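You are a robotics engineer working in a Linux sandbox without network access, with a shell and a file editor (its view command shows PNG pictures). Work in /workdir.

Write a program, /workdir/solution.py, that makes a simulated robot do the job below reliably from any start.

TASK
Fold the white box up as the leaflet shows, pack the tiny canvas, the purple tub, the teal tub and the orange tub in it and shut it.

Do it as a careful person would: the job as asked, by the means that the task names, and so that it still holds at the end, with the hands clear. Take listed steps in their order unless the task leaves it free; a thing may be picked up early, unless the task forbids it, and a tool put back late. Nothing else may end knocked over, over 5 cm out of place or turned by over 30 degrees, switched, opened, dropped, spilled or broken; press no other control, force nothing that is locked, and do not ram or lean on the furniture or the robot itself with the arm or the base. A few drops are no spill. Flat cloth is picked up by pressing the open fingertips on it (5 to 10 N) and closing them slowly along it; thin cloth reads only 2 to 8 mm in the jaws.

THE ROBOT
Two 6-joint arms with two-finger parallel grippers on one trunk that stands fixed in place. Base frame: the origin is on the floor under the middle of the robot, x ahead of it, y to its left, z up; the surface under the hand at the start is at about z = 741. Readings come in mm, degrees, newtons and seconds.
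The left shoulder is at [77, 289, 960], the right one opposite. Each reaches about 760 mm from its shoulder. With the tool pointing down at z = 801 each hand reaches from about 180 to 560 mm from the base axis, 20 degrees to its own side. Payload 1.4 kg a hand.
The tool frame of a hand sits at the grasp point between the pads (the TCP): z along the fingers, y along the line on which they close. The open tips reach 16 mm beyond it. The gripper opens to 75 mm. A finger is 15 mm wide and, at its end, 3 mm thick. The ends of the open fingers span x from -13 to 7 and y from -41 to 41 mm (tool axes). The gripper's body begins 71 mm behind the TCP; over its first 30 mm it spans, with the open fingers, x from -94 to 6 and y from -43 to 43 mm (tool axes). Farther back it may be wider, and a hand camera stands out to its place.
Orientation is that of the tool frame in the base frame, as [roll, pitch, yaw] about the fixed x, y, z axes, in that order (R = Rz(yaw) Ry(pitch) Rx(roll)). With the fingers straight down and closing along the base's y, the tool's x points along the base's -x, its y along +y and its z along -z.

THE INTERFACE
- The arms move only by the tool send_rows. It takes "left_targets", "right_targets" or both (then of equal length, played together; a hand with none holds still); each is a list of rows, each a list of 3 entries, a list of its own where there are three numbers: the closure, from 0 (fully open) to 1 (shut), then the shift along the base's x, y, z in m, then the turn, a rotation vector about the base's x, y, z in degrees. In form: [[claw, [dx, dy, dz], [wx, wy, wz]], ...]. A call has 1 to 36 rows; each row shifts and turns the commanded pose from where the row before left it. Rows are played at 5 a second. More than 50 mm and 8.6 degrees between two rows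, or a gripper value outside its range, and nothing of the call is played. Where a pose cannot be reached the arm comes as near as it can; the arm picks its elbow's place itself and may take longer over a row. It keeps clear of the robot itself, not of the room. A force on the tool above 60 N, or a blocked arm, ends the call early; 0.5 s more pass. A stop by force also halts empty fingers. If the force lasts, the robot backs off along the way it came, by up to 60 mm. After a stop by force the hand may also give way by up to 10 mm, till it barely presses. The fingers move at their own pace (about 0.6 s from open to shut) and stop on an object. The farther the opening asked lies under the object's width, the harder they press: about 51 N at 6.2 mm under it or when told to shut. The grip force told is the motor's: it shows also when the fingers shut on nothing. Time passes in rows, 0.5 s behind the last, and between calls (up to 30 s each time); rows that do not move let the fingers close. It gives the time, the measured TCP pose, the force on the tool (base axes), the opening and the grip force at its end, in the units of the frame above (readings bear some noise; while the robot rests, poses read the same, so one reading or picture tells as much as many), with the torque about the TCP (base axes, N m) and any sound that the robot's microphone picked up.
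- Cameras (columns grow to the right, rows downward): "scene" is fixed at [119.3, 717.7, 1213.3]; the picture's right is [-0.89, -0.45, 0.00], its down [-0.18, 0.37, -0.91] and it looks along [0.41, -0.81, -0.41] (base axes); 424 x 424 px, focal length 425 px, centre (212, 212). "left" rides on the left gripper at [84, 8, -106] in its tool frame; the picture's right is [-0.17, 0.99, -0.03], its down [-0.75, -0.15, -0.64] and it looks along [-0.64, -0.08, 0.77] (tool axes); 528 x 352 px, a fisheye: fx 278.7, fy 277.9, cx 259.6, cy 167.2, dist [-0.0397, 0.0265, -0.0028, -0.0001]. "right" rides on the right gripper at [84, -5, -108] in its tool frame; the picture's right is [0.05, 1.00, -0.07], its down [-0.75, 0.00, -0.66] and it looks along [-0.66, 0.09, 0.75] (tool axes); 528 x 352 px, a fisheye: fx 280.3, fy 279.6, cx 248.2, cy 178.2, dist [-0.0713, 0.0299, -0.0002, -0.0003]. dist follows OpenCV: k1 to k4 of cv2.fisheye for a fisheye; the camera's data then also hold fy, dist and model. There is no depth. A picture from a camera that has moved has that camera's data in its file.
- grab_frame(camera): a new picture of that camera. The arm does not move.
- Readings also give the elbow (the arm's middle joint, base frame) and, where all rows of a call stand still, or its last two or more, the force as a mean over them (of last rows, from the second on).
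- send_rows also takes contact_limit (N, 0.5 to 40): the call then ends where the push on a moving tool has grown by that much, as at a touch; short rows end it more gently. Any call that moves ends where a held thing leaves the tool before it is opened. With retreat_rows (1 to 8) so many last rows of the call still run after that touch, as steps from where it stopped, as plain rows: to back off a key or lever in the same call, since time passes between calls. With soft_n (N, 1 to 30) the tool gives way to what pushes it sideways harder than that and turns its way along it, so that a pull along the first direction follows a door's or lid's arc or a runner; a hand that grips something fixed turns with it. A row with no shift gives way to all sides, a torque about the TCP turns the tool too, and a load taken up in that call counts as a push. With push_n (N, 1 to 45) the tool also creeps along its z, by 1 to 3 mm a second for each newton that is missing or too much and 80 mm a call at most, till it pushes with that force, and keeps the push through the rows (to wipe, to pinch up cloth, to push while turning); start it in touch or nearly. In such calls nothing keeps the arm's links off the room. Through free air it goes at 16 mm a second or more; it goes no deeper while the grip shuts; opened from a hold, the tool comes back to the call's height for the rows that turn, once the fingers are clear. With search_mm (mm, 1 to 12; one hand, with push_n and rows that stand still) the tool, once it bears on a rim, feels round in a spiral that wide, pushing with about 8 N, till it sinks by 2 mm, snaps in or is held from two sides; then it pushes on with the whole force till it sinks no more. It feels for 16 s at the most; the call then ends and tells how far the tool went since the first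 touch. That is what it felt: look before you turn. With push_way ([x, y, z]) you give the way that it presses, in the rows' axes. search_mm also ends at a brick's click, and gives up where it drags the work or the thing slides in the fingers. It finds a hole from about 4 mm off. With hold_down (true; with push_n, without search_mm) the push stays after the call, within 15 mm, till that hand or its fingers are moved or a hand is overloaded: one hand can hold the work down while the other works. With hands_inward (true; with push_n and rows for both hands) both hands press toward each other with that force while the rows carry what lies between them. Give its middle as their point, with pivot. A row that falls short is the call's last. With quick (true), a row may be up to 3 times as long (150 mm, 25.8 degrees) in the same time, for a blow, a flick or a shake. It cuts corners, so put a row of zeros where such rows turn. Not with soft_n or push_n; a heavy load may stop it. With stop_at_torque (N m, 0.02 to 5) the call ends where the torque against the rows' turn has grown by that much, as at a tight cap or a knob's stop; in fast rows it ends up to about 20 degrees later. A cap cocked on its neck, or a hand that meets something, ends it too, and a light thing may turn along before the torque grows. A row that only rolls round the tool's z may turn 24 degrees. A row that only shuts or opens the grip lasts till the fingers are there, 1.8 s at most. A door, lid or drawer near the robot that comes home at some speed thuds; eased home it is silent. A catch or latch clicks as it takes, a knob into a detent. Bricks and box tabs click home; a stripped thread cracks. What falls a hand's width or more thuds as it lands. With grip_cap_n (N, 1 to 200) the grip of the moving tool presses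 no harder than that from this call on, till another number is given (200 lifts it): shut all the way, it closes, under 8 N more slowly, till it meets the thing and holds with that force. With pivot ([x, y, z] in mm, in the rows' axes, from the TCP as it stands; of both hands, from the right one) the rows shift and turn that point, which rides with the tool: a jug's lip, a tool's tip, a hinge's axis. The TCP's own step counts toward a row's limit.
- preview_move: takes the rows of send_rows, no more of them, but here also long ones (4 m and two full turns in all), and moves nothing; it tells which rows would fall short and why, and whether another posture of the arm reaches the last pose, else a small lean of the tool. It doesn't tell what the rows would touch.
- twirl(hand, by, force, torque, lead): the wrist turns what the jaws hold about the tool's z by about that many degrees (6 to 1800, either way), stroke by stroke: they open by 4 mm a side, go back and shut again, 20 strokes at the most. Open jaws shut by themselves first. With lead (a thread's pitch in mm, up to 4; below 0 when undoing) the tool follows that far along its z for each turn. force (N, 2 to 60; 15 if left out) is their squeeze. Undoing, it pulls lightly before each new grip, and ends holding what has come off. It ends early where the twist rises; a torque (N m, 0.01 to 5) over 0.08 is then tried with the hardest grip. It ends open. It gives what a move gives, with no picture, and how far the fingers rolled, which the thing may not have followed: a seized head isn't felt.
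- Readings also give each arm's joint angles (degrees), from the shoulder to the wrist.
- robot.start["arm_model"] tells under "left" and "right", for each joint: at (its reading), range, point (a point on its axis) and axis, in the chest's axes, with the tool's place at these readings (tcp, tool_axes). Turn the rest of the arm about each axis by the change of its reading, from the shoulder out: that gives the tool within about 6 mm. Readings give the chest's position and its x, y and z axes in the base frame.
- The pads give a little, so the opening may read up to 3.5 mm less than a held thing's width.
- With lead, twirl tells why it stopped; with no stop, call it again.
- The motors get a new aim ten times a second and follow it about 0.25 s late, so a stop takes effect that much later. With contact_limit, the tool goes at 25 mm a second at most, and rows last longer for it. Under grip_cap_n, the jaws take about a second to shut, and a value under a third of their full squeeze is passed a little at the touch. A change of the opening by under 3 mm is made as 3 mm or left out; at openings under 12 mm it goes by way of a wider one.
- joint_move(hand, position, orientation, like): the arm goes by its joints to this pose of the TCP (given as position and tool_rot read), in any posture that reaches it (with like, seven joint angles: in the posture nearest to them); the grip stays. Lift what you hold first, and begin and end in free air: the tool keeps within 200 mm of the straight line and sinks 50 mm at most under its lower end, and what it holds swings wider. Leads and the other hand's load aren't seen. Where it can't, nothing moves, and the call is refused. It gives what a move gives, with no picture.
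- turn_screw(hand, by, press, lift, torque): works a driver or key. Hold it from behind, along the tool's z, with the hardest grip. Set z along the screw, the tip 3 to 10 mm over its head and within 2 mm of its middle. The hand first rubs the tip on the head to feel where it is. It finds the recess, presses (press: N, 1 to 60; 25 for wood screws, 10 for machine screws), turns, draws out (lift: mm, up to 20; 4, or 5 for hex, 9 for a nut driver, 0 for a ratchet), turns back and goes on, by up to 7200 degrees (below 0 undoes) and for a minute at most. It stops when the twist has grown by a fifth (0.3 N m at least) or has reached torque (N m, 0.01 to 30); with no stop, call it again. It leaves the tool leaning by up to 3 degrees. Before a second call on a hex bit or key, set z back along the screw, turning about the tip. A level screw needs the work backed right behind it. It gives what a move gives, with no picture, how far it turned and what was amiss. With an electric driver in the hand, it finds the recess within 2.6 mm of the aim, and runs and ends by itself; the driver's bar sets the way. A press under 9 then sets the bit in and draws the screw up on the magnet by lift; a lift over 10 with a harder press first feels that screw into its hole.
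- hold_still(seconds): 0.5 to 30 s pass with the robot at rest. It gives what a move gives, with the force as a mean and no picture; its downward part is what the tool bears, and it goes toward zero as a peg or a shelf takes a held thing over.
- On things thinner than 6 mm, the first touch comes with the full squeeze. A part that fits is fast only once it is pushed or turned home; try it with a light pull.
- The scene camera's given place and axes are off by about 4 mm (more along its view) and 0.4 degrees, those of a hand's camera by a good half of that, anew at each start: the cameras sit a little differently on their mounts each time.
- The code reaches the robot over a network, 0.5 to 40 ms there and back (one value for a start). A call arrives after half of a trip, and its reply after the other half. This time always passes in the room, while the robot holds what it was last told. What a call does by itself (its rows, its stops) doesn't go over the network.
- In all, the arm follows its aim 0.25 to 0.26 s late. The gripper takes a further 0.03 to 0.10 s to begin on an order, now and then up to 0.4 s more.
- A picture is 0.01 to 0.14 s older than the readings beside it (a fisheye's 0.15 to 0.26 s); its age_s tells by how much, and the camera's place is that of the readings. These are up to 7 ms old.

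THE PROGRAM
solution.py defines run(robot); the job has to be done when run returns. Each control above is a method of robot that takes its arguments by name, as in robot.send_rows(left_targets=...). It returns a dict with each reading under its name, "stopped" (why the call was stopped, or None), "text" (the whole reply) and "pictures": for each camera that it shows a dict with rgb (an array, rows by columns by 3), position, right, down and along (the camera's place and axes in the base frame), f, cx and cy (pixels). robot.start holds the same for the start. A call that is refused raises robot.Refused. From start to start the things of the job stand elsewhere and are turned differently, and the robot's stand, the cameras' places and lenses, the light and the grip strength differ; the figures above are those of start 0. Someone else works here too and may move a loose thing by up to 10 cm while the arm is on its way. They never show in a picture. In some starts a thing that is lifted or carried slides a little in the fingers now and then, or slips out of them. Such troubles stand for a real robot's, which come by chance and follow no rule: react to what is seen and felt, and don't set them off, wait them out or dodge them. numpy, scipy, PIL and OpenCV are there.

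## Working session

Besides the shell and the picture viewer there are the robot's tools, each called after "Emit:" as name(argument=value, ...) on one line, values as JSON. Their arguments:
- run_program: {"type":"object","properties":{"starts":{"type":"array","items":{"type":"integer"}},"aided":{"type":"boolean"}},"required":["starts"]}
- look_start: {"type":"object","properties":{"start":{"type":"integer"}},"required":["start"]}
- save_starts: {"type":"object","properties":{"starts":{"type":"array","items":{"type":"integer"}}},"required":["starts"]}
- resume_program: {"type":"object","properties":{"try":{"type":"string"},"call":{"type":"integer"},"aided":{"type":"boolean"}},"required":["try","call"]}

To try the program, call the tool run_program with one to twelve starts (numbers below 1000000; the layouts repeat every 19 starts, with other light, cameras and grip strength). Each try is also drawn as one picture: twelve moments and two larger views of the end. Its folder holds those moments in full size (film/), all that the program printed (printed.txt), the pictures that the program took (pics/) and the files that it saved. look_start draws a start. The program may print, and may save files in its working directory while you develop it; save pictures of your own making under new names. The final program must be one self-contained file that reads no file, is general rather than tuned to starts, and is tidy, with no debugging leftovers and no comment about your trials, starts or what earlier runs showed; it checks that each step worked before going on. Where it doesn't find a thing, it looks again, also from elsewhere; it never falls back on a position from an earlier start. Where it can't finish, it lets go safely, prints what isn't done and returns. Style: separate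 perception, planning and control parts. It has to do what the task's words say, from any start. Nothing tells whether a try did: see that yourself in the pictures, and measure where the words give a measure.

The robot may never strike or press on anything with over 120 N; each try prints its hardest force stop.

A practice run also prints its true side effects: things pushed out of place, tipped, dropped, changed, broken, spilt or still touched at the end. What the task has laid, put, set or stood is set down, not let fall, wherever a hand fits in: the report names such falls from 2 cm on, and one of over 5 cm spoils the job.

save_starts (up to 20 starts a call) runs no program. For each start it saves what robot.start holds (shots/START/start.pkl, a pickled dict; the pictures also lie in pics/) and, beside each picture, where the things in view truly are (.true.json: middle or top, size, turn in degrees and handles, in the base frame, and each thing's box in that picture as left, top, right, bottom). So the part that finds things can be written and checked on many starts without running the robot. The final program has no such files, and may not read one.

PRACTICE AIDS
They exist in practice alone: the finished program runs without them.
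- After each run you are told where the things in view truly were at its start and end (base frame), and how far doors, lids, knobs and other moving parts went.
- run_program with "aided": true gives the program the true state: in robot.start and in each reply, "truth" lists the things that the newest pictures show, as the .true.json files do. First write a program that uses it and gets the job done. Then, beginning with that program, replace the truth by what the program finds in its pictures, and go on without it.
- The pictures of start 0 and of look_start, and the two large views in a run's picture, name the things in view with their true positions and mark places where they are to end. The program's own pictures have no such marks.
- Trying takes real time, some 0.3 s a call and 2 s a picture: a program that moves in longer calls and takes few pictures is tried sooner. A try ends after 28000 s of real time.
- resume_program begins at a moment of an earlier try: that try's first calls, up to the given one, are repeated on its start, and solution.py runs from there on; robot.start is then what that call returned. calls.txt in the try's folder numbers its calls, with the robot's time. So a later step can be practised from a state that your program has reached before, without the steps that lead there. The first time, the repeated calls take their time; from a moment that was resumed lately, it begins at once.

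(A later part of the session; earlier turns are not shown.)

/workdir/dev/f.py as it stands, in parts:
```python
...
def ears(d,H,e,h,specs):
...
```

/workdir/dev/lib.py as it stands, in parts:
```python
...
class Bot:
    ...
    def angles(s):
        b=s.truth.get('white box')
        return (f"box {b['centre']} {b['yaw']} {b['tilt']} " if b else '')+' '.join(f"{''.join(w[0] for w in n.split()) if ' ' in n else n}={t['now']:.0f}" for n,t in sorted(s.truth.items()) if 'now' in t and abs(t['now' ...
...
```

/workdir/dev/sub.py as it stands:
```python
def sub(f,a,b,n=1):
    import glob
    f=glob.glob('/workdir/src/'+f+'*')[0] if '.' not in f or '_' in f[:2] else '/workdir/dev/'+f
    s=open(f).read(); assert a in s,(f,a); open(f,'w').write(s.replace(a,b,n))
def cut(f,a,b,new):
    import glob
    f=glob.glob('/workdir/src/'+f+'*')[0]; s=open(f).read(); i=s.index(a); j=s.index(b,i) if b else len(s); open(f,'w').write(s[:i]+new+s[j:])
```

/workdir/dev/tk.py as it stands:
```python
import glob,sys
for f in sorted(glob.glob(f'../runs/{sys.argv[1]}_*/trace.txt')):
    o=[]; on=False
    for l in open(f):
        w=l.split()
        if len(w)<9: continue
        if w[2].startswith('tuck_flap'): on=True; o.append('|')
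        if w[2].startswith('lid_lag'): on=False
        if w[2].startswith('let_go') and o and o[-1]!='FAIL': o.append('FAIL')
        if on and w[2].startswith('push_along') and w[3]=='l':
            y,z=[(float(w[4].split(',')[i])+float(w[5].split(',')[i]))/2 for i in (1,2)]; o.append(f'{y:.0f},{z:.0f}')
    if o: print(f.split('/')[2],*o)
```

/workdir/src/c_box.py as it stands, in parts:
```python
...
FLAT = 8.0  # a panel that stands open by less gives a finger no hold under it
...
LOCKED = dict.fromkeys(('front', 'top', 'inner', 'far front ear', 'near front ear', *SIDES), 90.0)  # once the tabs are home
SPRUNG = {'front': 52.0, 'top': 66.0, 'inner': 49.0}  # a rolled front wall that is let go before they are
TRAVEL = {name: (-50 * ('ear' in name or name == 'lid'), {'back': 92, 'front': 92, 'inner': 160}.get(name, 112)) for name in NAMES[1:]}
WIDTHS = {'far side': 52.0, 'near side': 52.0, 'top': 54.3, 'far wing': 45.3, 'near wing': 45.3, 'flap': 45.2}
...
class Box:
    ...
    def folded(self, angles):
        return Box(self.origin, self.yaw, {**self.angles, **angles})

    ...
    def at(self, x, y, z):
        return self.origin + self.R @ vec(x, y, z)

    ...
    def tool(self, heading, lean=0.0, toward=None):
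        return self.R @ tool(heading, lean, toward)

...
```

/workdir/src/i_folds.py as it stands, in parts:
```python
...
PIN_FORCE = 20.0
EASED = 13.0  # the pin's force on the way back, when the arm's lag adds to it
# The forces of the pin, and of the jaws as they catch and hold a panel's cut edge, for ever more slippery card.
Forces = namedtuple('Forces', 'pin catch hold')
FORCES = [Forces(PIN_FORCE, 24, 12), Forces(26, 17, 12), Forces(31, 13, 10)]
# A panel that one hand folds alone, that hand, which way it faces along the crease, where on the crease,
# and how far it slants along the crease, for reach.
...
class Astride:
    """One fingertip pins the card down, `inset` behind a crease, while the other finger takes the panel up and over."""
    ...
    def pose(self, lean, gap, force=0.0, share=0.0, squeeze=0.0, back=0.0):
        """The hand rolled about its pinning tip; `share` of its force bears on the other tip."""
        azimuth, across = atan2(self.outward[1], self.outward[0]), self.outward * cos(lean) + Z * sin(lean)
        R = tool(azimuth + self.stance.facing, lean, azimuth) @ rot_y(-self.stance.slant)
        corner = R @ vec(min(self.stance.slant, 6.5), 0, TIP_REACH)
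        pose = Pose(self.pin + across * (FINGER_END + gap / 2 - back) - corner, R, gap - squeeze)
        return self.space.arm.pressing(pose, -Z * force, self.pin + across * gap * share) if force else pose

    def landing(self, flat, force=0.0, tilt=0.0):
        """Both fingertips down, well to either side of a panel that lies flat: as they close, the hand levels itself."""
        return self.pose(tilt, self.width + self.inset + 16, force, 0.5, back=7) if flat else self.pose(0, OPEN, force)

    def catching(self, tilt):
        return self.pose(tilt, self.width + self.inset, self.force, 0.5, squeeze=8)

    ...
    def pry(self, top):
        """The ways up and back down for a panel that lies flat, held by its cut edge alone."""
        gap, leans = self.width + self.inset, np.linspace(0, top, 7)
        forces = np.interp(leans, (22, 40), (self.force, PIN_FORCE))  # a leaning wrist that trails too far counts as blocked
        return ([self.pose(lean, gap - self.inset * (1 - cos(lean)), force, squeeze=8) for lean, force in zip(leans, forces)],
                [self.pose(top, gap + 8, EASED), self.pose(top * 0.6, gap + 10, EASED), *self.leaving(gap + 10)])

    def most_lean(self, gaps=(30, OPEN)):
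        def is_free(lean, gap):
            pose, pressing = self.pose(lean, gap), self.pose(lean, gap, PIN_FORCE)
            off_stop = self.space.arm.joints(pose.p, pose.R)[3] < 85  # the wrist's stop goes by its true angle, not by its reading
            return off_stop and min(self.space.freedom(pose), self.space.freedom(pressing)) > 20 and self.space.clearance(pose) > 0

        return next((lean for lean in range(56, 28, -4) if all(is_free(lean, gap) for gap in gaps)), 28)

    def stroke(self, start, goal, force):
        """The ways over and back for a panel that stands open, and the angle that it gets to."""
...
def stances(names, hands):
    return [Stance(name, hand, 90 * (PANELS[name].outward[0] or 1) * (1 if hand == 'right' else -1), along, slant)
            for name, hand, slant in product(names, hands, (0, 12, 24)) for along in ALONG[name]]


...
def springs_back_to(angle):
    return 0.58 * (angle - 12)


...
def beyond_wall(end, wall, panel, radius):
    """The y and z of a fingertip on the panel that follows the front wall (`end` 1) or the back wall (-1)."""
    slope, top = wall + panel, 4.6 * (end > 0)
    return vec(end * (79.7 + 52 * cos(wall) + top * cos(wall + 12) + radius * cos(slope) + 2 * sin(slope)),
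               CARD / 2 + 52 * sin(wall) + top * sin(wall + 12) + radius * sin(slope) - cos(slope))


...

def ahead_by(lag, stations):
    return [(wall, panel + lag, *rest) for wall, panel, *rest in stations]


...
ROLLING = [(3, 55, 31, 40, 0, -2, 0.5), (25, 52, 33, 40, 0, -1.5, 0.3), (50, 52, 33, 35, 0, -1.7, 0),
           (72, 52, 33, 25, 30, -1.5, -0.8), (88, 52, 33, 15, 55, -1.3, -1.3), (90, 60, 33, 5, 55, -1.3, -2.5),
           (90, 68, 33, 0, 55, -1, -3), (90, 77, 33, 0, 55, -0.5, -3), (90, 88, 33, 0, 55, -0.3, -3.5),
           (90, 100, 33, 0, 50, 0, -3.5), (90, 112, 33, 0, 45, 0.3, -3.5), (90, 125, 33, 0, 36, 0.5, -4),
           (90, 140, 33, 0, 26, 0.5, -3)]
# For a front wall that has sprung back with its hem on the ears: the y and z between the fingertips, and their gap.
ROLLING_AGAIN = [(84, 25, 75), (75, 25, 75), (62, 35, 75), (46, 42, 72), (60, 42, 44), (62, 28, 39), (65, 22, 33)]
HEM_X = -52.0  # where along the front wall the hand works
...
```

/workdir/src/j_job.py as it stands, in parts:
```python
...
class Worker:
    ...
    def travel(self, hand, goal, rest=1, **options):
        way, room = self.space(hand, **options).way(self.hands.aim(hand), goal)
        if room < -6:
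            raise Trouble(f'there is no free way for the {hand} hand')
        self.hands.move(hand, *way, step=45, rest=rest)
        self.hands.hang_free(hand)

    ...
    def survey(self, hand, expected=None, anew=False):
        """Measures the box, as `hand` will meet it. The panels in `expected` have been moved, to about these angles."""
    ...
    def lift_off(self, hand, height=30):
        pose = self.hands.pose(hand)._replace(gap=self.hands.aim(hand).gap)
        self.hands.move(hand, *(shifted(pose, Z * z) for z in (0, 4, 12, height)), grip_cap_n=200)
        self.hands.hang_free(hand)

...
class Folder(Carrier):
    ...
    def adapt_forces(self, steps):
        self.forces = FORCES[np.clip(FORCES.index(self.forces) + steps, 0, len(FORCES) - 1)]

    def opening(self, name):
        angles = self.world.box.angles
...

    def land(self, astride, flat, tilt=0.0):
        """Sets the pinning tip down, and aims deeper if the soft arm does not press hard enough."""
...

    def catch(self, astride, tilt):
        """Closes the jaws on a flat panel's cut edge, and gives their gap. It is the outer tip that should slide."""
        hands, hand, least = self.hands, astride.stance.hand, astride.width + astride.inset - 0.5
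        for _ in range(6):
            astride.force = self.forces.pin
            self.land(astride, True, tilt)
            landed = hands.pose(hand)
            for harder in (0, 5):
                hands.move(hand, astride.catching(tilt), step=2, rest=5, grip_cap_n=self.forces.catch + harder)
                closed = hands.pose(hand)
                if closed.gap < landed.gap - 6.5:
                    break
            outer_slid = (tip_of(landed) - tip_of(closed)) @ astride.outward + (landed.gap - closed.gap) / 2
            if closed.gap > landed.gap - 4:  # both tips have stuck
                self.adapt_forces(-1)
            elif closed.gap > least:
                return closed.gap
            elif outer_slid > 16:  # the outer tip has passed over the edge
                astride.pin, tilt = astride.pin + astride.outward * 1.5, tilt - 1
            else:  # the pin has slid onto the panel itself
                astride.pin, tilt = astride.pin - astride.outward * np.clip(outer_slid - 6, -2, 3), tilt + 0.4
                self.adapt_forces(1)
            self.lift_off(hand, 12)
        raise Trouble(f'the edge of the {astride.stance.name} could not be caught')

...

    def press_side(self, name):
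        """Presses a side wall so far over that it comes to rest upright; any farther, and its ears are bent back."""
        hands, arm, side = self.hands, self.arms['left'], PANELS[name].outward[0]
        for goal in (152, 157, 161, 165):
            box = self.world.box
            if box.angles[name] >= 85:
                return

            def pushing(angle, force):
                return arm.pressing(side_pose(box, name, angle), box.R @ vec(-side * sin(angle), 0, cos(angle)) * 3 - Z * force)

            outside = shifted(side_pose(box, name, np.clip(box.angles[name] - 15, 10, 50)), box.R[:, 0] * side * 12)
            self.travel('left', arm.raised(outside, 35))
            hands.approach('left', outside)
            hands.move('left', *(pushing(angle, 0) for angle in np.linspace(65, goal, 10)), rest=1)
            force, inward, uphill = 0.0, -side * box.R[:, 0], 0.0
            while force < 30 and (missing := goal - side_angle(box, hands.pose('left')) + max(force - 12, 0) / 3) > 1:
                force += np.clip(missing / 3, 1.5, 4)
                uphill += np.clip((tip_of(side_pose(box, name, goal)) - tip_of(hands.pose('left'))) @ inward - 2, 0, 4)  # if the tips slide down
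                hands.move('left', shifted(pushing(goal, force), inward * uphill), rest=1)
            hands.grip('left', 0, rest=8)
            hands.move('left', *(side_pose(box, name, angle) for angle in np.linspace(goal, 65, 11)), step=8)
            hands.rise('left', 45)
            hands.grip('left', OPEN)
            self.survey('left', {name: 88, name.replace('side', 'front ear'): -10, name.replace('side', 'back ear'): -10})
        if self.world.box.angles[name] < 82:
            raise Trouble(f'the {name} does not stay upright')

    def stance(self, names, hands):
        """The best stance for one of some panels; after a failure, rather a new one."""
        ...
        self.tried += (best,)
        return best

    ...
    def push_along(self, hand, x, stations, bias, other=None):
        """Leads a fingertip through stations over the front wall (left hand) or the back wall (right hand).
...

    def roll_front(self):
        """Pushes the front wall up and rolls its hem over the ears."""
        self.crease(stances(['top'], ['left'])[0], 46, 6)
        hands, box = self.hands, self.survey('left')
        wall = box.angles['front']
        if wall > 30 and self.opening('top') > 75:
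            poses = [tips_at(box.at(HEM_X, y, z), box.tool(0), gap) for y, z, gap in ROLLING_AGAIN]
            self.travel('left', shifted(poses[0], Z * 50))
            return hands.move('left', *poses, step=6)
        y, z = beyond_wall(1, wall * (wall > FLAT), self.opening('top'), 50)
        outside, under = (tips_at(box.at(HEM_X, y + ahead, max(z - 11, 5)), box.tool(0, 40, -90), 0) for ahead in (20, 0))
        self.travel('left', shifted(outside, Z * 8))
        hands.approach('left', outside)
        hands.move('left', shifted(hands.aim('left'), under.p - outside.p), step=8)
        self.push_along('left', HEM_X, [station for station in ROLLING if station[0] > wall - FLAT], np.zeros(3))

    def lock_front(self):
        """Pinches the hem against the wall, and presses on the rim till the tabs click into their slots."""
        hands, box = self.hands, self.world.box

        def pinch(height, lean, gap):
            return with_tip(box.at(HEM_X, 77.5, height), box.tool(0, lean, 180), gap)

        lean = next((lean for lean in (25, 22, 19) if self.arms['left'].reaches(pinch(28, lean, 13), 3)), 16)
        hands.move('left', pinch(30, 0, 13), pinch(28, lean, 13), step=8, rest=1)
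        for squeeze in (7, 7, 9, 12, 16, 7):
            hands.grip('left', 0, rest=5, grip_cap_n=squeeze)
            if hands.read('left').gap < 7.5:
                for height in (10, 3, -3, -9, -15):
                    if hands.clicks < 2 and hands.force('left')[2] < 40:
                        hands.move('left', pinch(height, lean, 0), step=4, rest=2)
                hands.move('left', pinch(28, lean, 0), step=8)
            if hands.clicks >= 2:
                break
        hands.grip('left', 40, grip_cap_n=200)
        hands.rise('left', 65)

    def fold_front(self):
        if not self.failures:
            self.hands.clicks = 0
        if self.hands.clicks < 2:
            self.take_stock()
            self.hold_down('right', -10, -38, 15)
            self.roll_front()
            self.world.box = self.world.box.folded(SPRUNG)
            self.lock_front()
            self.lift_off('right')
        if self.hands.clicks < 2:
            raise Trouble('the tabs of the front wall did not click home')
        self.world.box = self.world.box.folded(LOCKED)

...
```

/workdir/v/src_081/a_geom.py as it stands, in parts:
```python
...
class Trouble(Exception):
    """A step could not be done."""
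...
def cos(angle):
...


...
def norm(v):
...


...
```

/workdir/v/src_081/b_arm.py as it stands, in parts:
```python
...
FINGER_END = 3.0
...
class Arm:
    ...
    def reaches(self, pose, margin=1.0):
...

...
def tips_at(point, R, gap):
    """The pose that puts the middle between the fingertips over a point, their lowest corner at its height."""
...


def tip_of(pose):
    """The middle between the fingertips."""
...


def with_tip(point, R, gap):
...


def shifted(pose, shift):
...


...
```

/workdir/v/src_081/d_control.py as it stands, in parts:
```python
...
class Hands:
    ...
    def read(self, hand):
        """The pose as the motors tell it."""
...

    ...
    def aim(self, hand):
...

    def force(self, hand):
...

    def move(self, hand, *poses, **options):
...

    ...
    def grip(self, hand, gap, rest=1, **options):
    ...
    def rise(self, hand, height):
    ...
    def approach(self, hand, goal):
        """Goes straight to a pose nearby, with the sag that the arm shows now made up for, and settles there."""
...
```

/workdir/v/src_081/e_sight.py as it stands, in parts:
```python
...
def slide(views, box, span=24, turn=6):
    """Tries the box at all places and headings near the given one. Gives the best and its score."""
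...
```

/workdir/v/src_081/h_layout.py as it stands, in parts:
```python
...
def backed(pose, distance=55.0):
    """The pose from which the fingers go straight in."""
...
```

```bash
cd /workdir/dev; python3 - <<'E'
from sub import *
sub('i_',"""# The forces of the pin, and of the jaws as they catch and hold a panel's cut edge, for ever more slippery card.
Forces = namedtuple('Forces', 'pin catch hold')
FORCES = [Forces(PIN_FORCE, 24, 12), Forces(26, 17, 12), Forces(31, 13, 10)]
""","""# For ever more slippery card: the force of the pin, those of the jaws as they catch and hold a panel's cut edge,
# and how far the pin may slide meanwhile.
Forces = namedtuple('Forces', 'pin catch hold slide')
FORCES = [Forces(PIN_FORCE, 24, 12, 0), Forces(26, 18, 12, 6), Forces(30, 16, 10, 6)]
""")
sub('i_',"""    def catching(self, tilt):
        return self.pose(tilt, self.width + self.inset, self.force, 0.5, squeeze=8)""","""    def catching(self, tilt, squeeze):
        return self.pose(tilt, self.width + self.inset, self.force, 0.5, squeeze)""")
cut('j_',"    def catch(self, astride, tilt):","    def press_side(self, name):",'''    def catch(self, space, stance, inset, tilt):
        """Closes the jaws on a flat panel's cut edge, and gives their hold. It is the outer tip that should slide."""
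        hands, hand, width = self.hands, stance.hand, WIDTHS[stance.name]
        for _ in range(5):
            forces = self.forces
            astride = Astride(space, self.world.box, stance, inset + forces.slide, forces.pin)
            self.land(astride, True, tilt)
            landed = hands.pose(hand)
            for harder in (0, 5):
                hands.move(hand, astride.catching(tilt, 8 - forces.slide), step=2, rest=5, grip_cap_n=forces.catch + harder)
                closed = hands.pose(hand)
                if closed.gap < landed.gap - 6.5:
                    break
            slid = landed.gap - closed.gap
            outer_slid = (tip_of(landed) - tip_of(closed)) @ astride.outward + slid / 2
            self.adapt_forces(1 if slid > 15.5 else -1 if slid < 4 else 0)
            if slid > 4 and closed.gap > width + inset - 0.5 and outer_slid > slid / 4.5:
                hold = Astride(space, self.world.box, stance, max(closed.gap - width, inset), forces.pin)
                hold.pin += Z * (astride.pin - hold.pin) - astride.outward * np.clip(outer_slid - 10, 0, 5)
                return hold
            tilt += -1 if outer_slid > 16 else 0.6  # puts more of the load on the tip that has slid too far
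            self.lift_off(hand, 12)
            self.survey(hand)
        raise Trouble(f'the edge of the {stance.name} could not be caught')

    def crease(self, stance, goal, enough):
        """Folds a panel one-handed, toward `goal` degrees, till it rests at `enough`."""
        name, hand, width = stance.name, stance.hand, WIDTHS[stance.name]
        hands, space, moving = self.hands, self.space(hand, name), 'inner' if name == 'top' else name
        origin = self.world.box.origin
        for attempt in range(8):
            angle = self.opening(name)
            if angle >= enough * (1 - attempt / 150):
                return
            if norm(self.world.box.origin - origin) > 65:
                raise Trouble('the box has slid away under the hand')
            flat = angle < FLAT
            inset = -3.0 * (name == 'top') if flat else min(width + 3, 70 - width * cos(angle))
            if attempt == 0:
                self.travel(hand, shifted(Astride(space, self.world.box, stance, inset).landing(flat), Z * 12))
                self.survey(hand)
            if flat:
                astride = self.catch(space, stance, inset, (-1.5, -0.3, -2.7)[attempt % 3])
                reached = 40 if name == 'top' else max(astride.most_lean([width]), 40)
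                over, back = astride.pry(reached)
            else:
                astride = Astride(space, self.world.box, stance, inset)
                self.land(astride, False)
                over, back, reached = astride.stroke(angle, goal, np.interp(angle, (65, 80), (25, 33)))
            with suppress(Trouble):  # the look below tells what a move that ended early has done
                hands.move(hand, over[0], *over, turn=2.5, rest=10 if reached > 150 else 1, grip_cap_n=self.forces.hold)
            hands.move(hand, *back, turn=4, grip_cap_n=200)
            if hand in hands.unsure:
                hands.rise(hand, 15)
            self.survey(hand, {moving: springs_back_to(reached - 8)})
        raise Trouble(f'the {name} does not stay folded')

''')
cut('j_',"    def roll_front(self):","    def fold_front(self):",'''    def roll_front(self):
        """Pushes the front wall up by its hem, and rolls that over the ears."""
        self.crease(stances(['top'], ['left'])[0], 46, 6)
        hands, box = self.hands, self.survey('left')
        wall = box.angles['front']
        y, z = beyond_wall(1, wall * (wall > FLAT), self.opening('top'), 50)
        outside, under = (tips_at(box.at(HEM_X, y + ahead, max(z - 11, 5)), box.tool(0, 40, -90), 0) for ahead in (20, 0))
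        self.travel('left', shifted(outside, Z * 8))
        hands.approach('left', outside)
        hands.move('left', shifted(hands.aim('left'), under.p - outside.p), step=8)
        self.world.box = box.folded(SPRUNG)
        self.push_along('left', HEM_X, [station for station in ROLLING if station[0] > wall - FLAT], np.zeros(3))

    def roll_front_again(self):
        """Rolls a front wall that has sprung half-way back."""
        poses = [astride_front(self.world.box, *station) for station in ROLLING_AGAIN]
        self.travel('left', backed(poses[0], 60))
        self.hands.move('left', *poses, step=6, turn=4)

    def lock_front(self):
        """Pinches the hem against the wall, and presses on the rim till the tabs click into their slots."""
        hands, box = self.hands, self.world.box

        def pinch(height, lean, gap):
            return with_tip(box.at(HEM_X, 77.5, height), box.tool(0, lean, 180), gap)

        lean = next((lean for lean in (25, 22, 19) if self.arms['left'].reaches(pinch(28, lean, 13), 3)), 16)
        hands.move('left', pinch(30, 0, 13), pinch(26, lean, 13), step=8, rest=1)
        for _ in range(3):
            for squeeze in (10, 18, 28, 40):  # the tabs have to scrape over the floor
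                if hands.read('left').gap > 7.5:
                    hands.grip('left', 0, rest=5, grip_cap_n=squeeze)
            for height in (10, 3, -3, -9, -15):  # a light grip lets them find their slots
                if hands.clicks < 2 and hands.force('left')[2] < 40:
                    hands.move('left', pinch(height, lean, 0), step=4, rest=2, grip_cap_n=7)
            hands.move('left', pinch(26, lean, 0), step=8)
            if hands.clicks >= 2:
                break
        hands.grip('left', 40, grip_cap_n=200)
        hands.rise('left', 65)

''')
sub('j_',"""            self.roll_front()
            self.world.box = self.world.box.folded(SPRUNG)
""","""            if self.world.box.angles['front'] < 30:
                self.roll_front()
            else:
                self.roll_front_again()
""")
sub('c_',"SPRUNG = {'front': 52.0, 'top': 66.0, 'inner': 49.0}","SPRUNG = {'front': 50.0, 'inner': 90.0}")
cut('i_',"# For a front wall that has sprung","HEM_X =","""# For a front wall that has sprung half-way back: the y and z of the fingertip that backs it, the lean and the gap.
ROLLING_AGAIN = [(120, 20, 42, 75), (108, 28, 42, 75), (96, 37, 42, 75), (82, 40, 46, 72), (82, 40, 46, 48), (82, 40, 26, 38),
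                 (82, 38, 0, 28), (84, 32, 0, 26)]
""")
sub('i_',"def ahead_by(","""def astride_front(box, y, z, lean, gap):
    \"\"\"One fingertip on the outer face of the front wall, the other one over its hem.\"\"\"
    R = box.tool(0, lean, -90)
    return with_tip(box.at(HEM_X, y, z) - R[:, 1] * (gap + FINGER_END) / 2, R, gap)


def ahead_by(""")
E
W=700 ./G 82 41 draw_box; grep -h "passed its limit" ../runs/082_start48/log.txt | grep "^  #" | cut -c1-45; grep -n "^[a-z]" ../runs/082_start48/log.txt | tr '\n' ' '; grep -n "def catch\|Folder.catch\|_ca" y.py | cut -c1-200; sed -n '/^def drawings/,/^def [a-z_]*(name/p' ../src/h_layout.py | head -40; python3 tk.py 082
```

```text
draw_box #154 t316 | draw l fs 380,65 lean 2,0,0 room108 | SB | lost 42 | !!the box is not where it was draw_toward:1705 survey:1514 | SB | lost 45 | !!the box is not where it was survey:1514 | SB | lost 48 | !!the box is not where it was survey:1514 | SB | lost 51 | !!the box is not where it was survey:1514 | SB | lost 54 | !!the box is not where it was survey:1514 | SB | lost 57 | !!the box is not where it was survey:1514
  #430 ['stopped in row 7 (left hand): the fo
  #457 ['stopped in row 7 (left hand): the fo
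  #505 ['stopped in row 9 (left hand): the fo
  #533 ['stopped in row 7 (left hand): the fo
  #581 ['stopped in row 9 (left hand): the fo
1:look_round #0 t0 3:make_room #36 t73 8:fold_first_side #106 t187 14:draw_box #131 t236 17:calibrate #146 t263 18:fold_sides #172 t316 40:fold_back_ears #276 t478 45:fold_front_ears #325 t560 52:fold_front #376 t648 30:_carry=Carrier.carry
32:    n=P.name; was=J.world.things[n].p; _carry(J,P); t=true_place(J,n)
67:_catch=Folder.catch
68:def _ca(J,A,tilt):
70:    n=J.robot.n; g=_catch(J,A,tilt)
73:Folder.catch=_ca
def drawings(box, goal):
    """Ways to take a side wall by its upper edge and draw the box toward a goal."""
    walls = [name for name in SIDES if box.angles[name] > 12]
    for part, (rolled, out), lean, y, wall, hand, heading in product(
            (1, 0.6, 0.3), ((48, 32), (33, 32), (48, 16), (33, 16), (33, 0)), (0, 20), (-20, -50, 30), walls, HANDS, (-90, 90)):
        def holding(box, angle, *shape):
            return at_wall(box.folded({wall: angle}), wall, y, box.tool(heading, lean), *shape)

        angle, boxes = box.angles[wall], [part_way(box, goal, part * share) for share in np.linspace(0, 1, 5)]
        roll, drawn = np.clip(rolled - angle, 0, 30), boxes[-1].folded({wall: max(angle, 48)})
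        take = [holding(box, angle, gap, roll) for gap in (56, 24, 0)]
        out = np.clip(85 - drawn.angles[wall], 0, out)
        kick = 0.65 * max(80 - drawn.angles[wall] - out, 0) * drawn.R @ PANELS[wall].outward  # of a wall that springs back when let go
        draw = [holding(box, 89) for box in boxes[:-1]] + [shifted(holding(drawn, 89 - out, 0, out), kick)]
        yield Drawing(hand, wall, take, [shifted(pose, Z * 2) for pose in draw], holding(drawn, drawn.angles[wall], 56, out), drawn)


def grips(arm, name, place, hold):
    """Poses that hold a thing at a place, the likeliest first. The canvas turns a little to suit the fingers."""
    lean, past = hold
    if name == CANVAS:
        ahead = arm.azimuth(place.p) + wrap(place.yaw - arm.azimuth(place.p), 180)
        headings, height, gap = [ahead + turn for turn in (0, 180, 8, -8, 16, -16)], 5, OPEN
    else:
        headings, height, gap = [arm.azimuth(place.p) + turn for turn in sorted(range(-105, 106, 15), key=abs)], 8, 64
    poses = [tips_at(place.p + vec(cos(heading) * past, sin(heading) * past, height), tool(heading, lean), gap) for heading in headings]
    return [pose for pose in poses if arm.reaches(pose)]


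def backed(pose, distance=55.0):
    """The pose from which the fingers go straight in."""
    return shifted(pose, unit(Z * 0.3 - pose.R[:, 2]) * distance)


def lifted(pose):
    return shifted(pose, vec(*-pose.R[:2, 2] * 8, 18))


def plan_carry(spaces, name, place, goals, holds=HOLDS):
    """The easiest way to bring a thing to one of the goals, which come in the order of preference; or None."""
082_start35 | 66,102 68,79 72,63 77,59
082_start36 | 65,101 69,79 69,64 72,61
082_start43 | 68,101 72,78 71,63 74,61
082_start53 | 62,101 65,80 66,66 70,63
```

```bash
cd /workdir/dev && sed -n 55,85p y.py && cat mk && cat dr && cat fin && wc ../src/*
```

```text
            if ONLY and s.__name__ not in ONLY: continue
            save_state(J,s.__name__); log(f"{s.__name__} #{r.n} t{J.hands.reading['t']:.0f}")
            if not J.attempt(s): log('GAVE UP'); J.let_go(); break
            if s.__name__=='look_round': log('  work',I(J.work.origin),'box',I(J.world.box.origin),*[n for n in THINGS if n not in J.world.things])
            if s.__name__==UNTIL: break
        log(f"END #{r.n} t{J.hands.reading['t']:.0f} real {time.time()-t0:.0f}")
    except Exception as e:
        log('ERR',f'#{r.n} k{r.k}',repr(e),*[f'{f.name}:{f.lineno}' for f in traceback.extract_tb(e.__traceback__)[1:]])
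        if not DRY: [J.view(c) for c in CAMERAS]
_cr=Folder.crease
def _cr2(J,st,*a): log('  *',short(st.name),st.hand[0],st.along,st.slant,Astride(J.space(st.hand,st.name),J.world.box,st,25).most_lean()); _cr(J,st,*a)
Folder.crease=_cr2
_catch=Folder.catch
def _ca(J,A,tilt):
    if DRY: J.land(A,True,tilt); J.hands.move(A.stance.hand,A.catching(tilt)); return A.width+A.inset+3
    n=J.robot.n; g=_catch(J,A,tilt)
    if J.robot.n-n>7: log(f'  catch{J.robot.n-n}')
    return g
Folder.catch=_ca
_room=roomiest
def roomiest(rate,options,enough):
    b=_room(rate,options,enough)
    if isinstance(b[0],Drawing): w=b[0]; log('  draw',w.hand[0],short(w.wall),I(w.box.origin[:2]),'lean',I([np.degrees(np.arccos(-p.R[2,2])) for p in (w.take[0],w.draw[0],w.leave)]),f'room{b[1]:.0f}')
    return b
_travel=Worker.travel
def _t(J,hand,goal,rest=1,**k):
    try: _travel(J,hand,goal,rest,**k)
    except Trouble as e:
        if 'free way' in str(e):
            S=J.space(hand,**k)
            for nm,p in (('from',J.hands.aim(hand)),('to',goal)):
#!/bin/bash
cd /workdir/dev; cat ../src/[a-z]_*.py n.py "$@" > ../solution.py
#!/bin/bash
export OMP_NUM_THREADS=1; ./mk y.py; python3 dry3.py "[0,1,2,4,5,7]" > /tmp/a.txt 2>&1 & python3 dry3.py "[9,10,13,15,16,17]" > /tmp/b.txt 2>&1; wait; cat /tmp/a.txt /tmp/b.txt | sed 's/ off 0,0,-\?[0-9] e0,0//g' | sed -E 's/\| (purp|teal|tiny|oran|\*|@)[^|]*//g' | cut -c1-330
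#!/bin/bash
cd /workdir; cat src/[a-z]_*.py > solution.py; cd dev; python3 - <<'P'
import ast,re,collections
s=open('/workdir/solution.py').read(); t=ast.parse(s); names=set()
for n in ast.walk(t):
    if isinstance(n,(ast.FunctionDef,ast.ClassDef)): names.add(n.name)
    if isinstance(n,(ast.Import,ast.ImportFrom)): names|={a.asname or a.name for a in n.names}
    if isinstance(n,ast.Name) and isinstance(n.ctx,ast.Store): names.add(n.id)
    if isinstance(n,ast.Attribute) and isinstance(n.ctx,ast.Store): names.add(n.attr)
used={n.id for n in ast.walk(t) if isinstance(n,ast.Name) and isinstance(n.ctx,ast.Load)}|{n.attr for n in ast.walk(t) if isinstance(n,ast.Attribute) and isinstance(n.ctx,ast.Load)}
print('unused',sorted(names-used-{'_','run'}),'lines',s.count('\n'),'longest',max(map(len,s.split('\n'))))
P
   100    367   2517 ../src/a_geom.py
   162   1275   8499 ../src/b_arm.py
   156   1022   7682 ../src/c_box.py
   120    693   6079 ../src/d_control.py
   384   2456  20496 ../src/e_sight.py
   121    966   7425 ../src/f_things.py
   114    716   5822 ../src/g_plan.py
   129   1044   7433 ../src/h_layout.py
   191   1762  11451 ../src/i_folds.py
   718   3808  36558 ../src/j_job.py
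  2195  14109 113962 total
```

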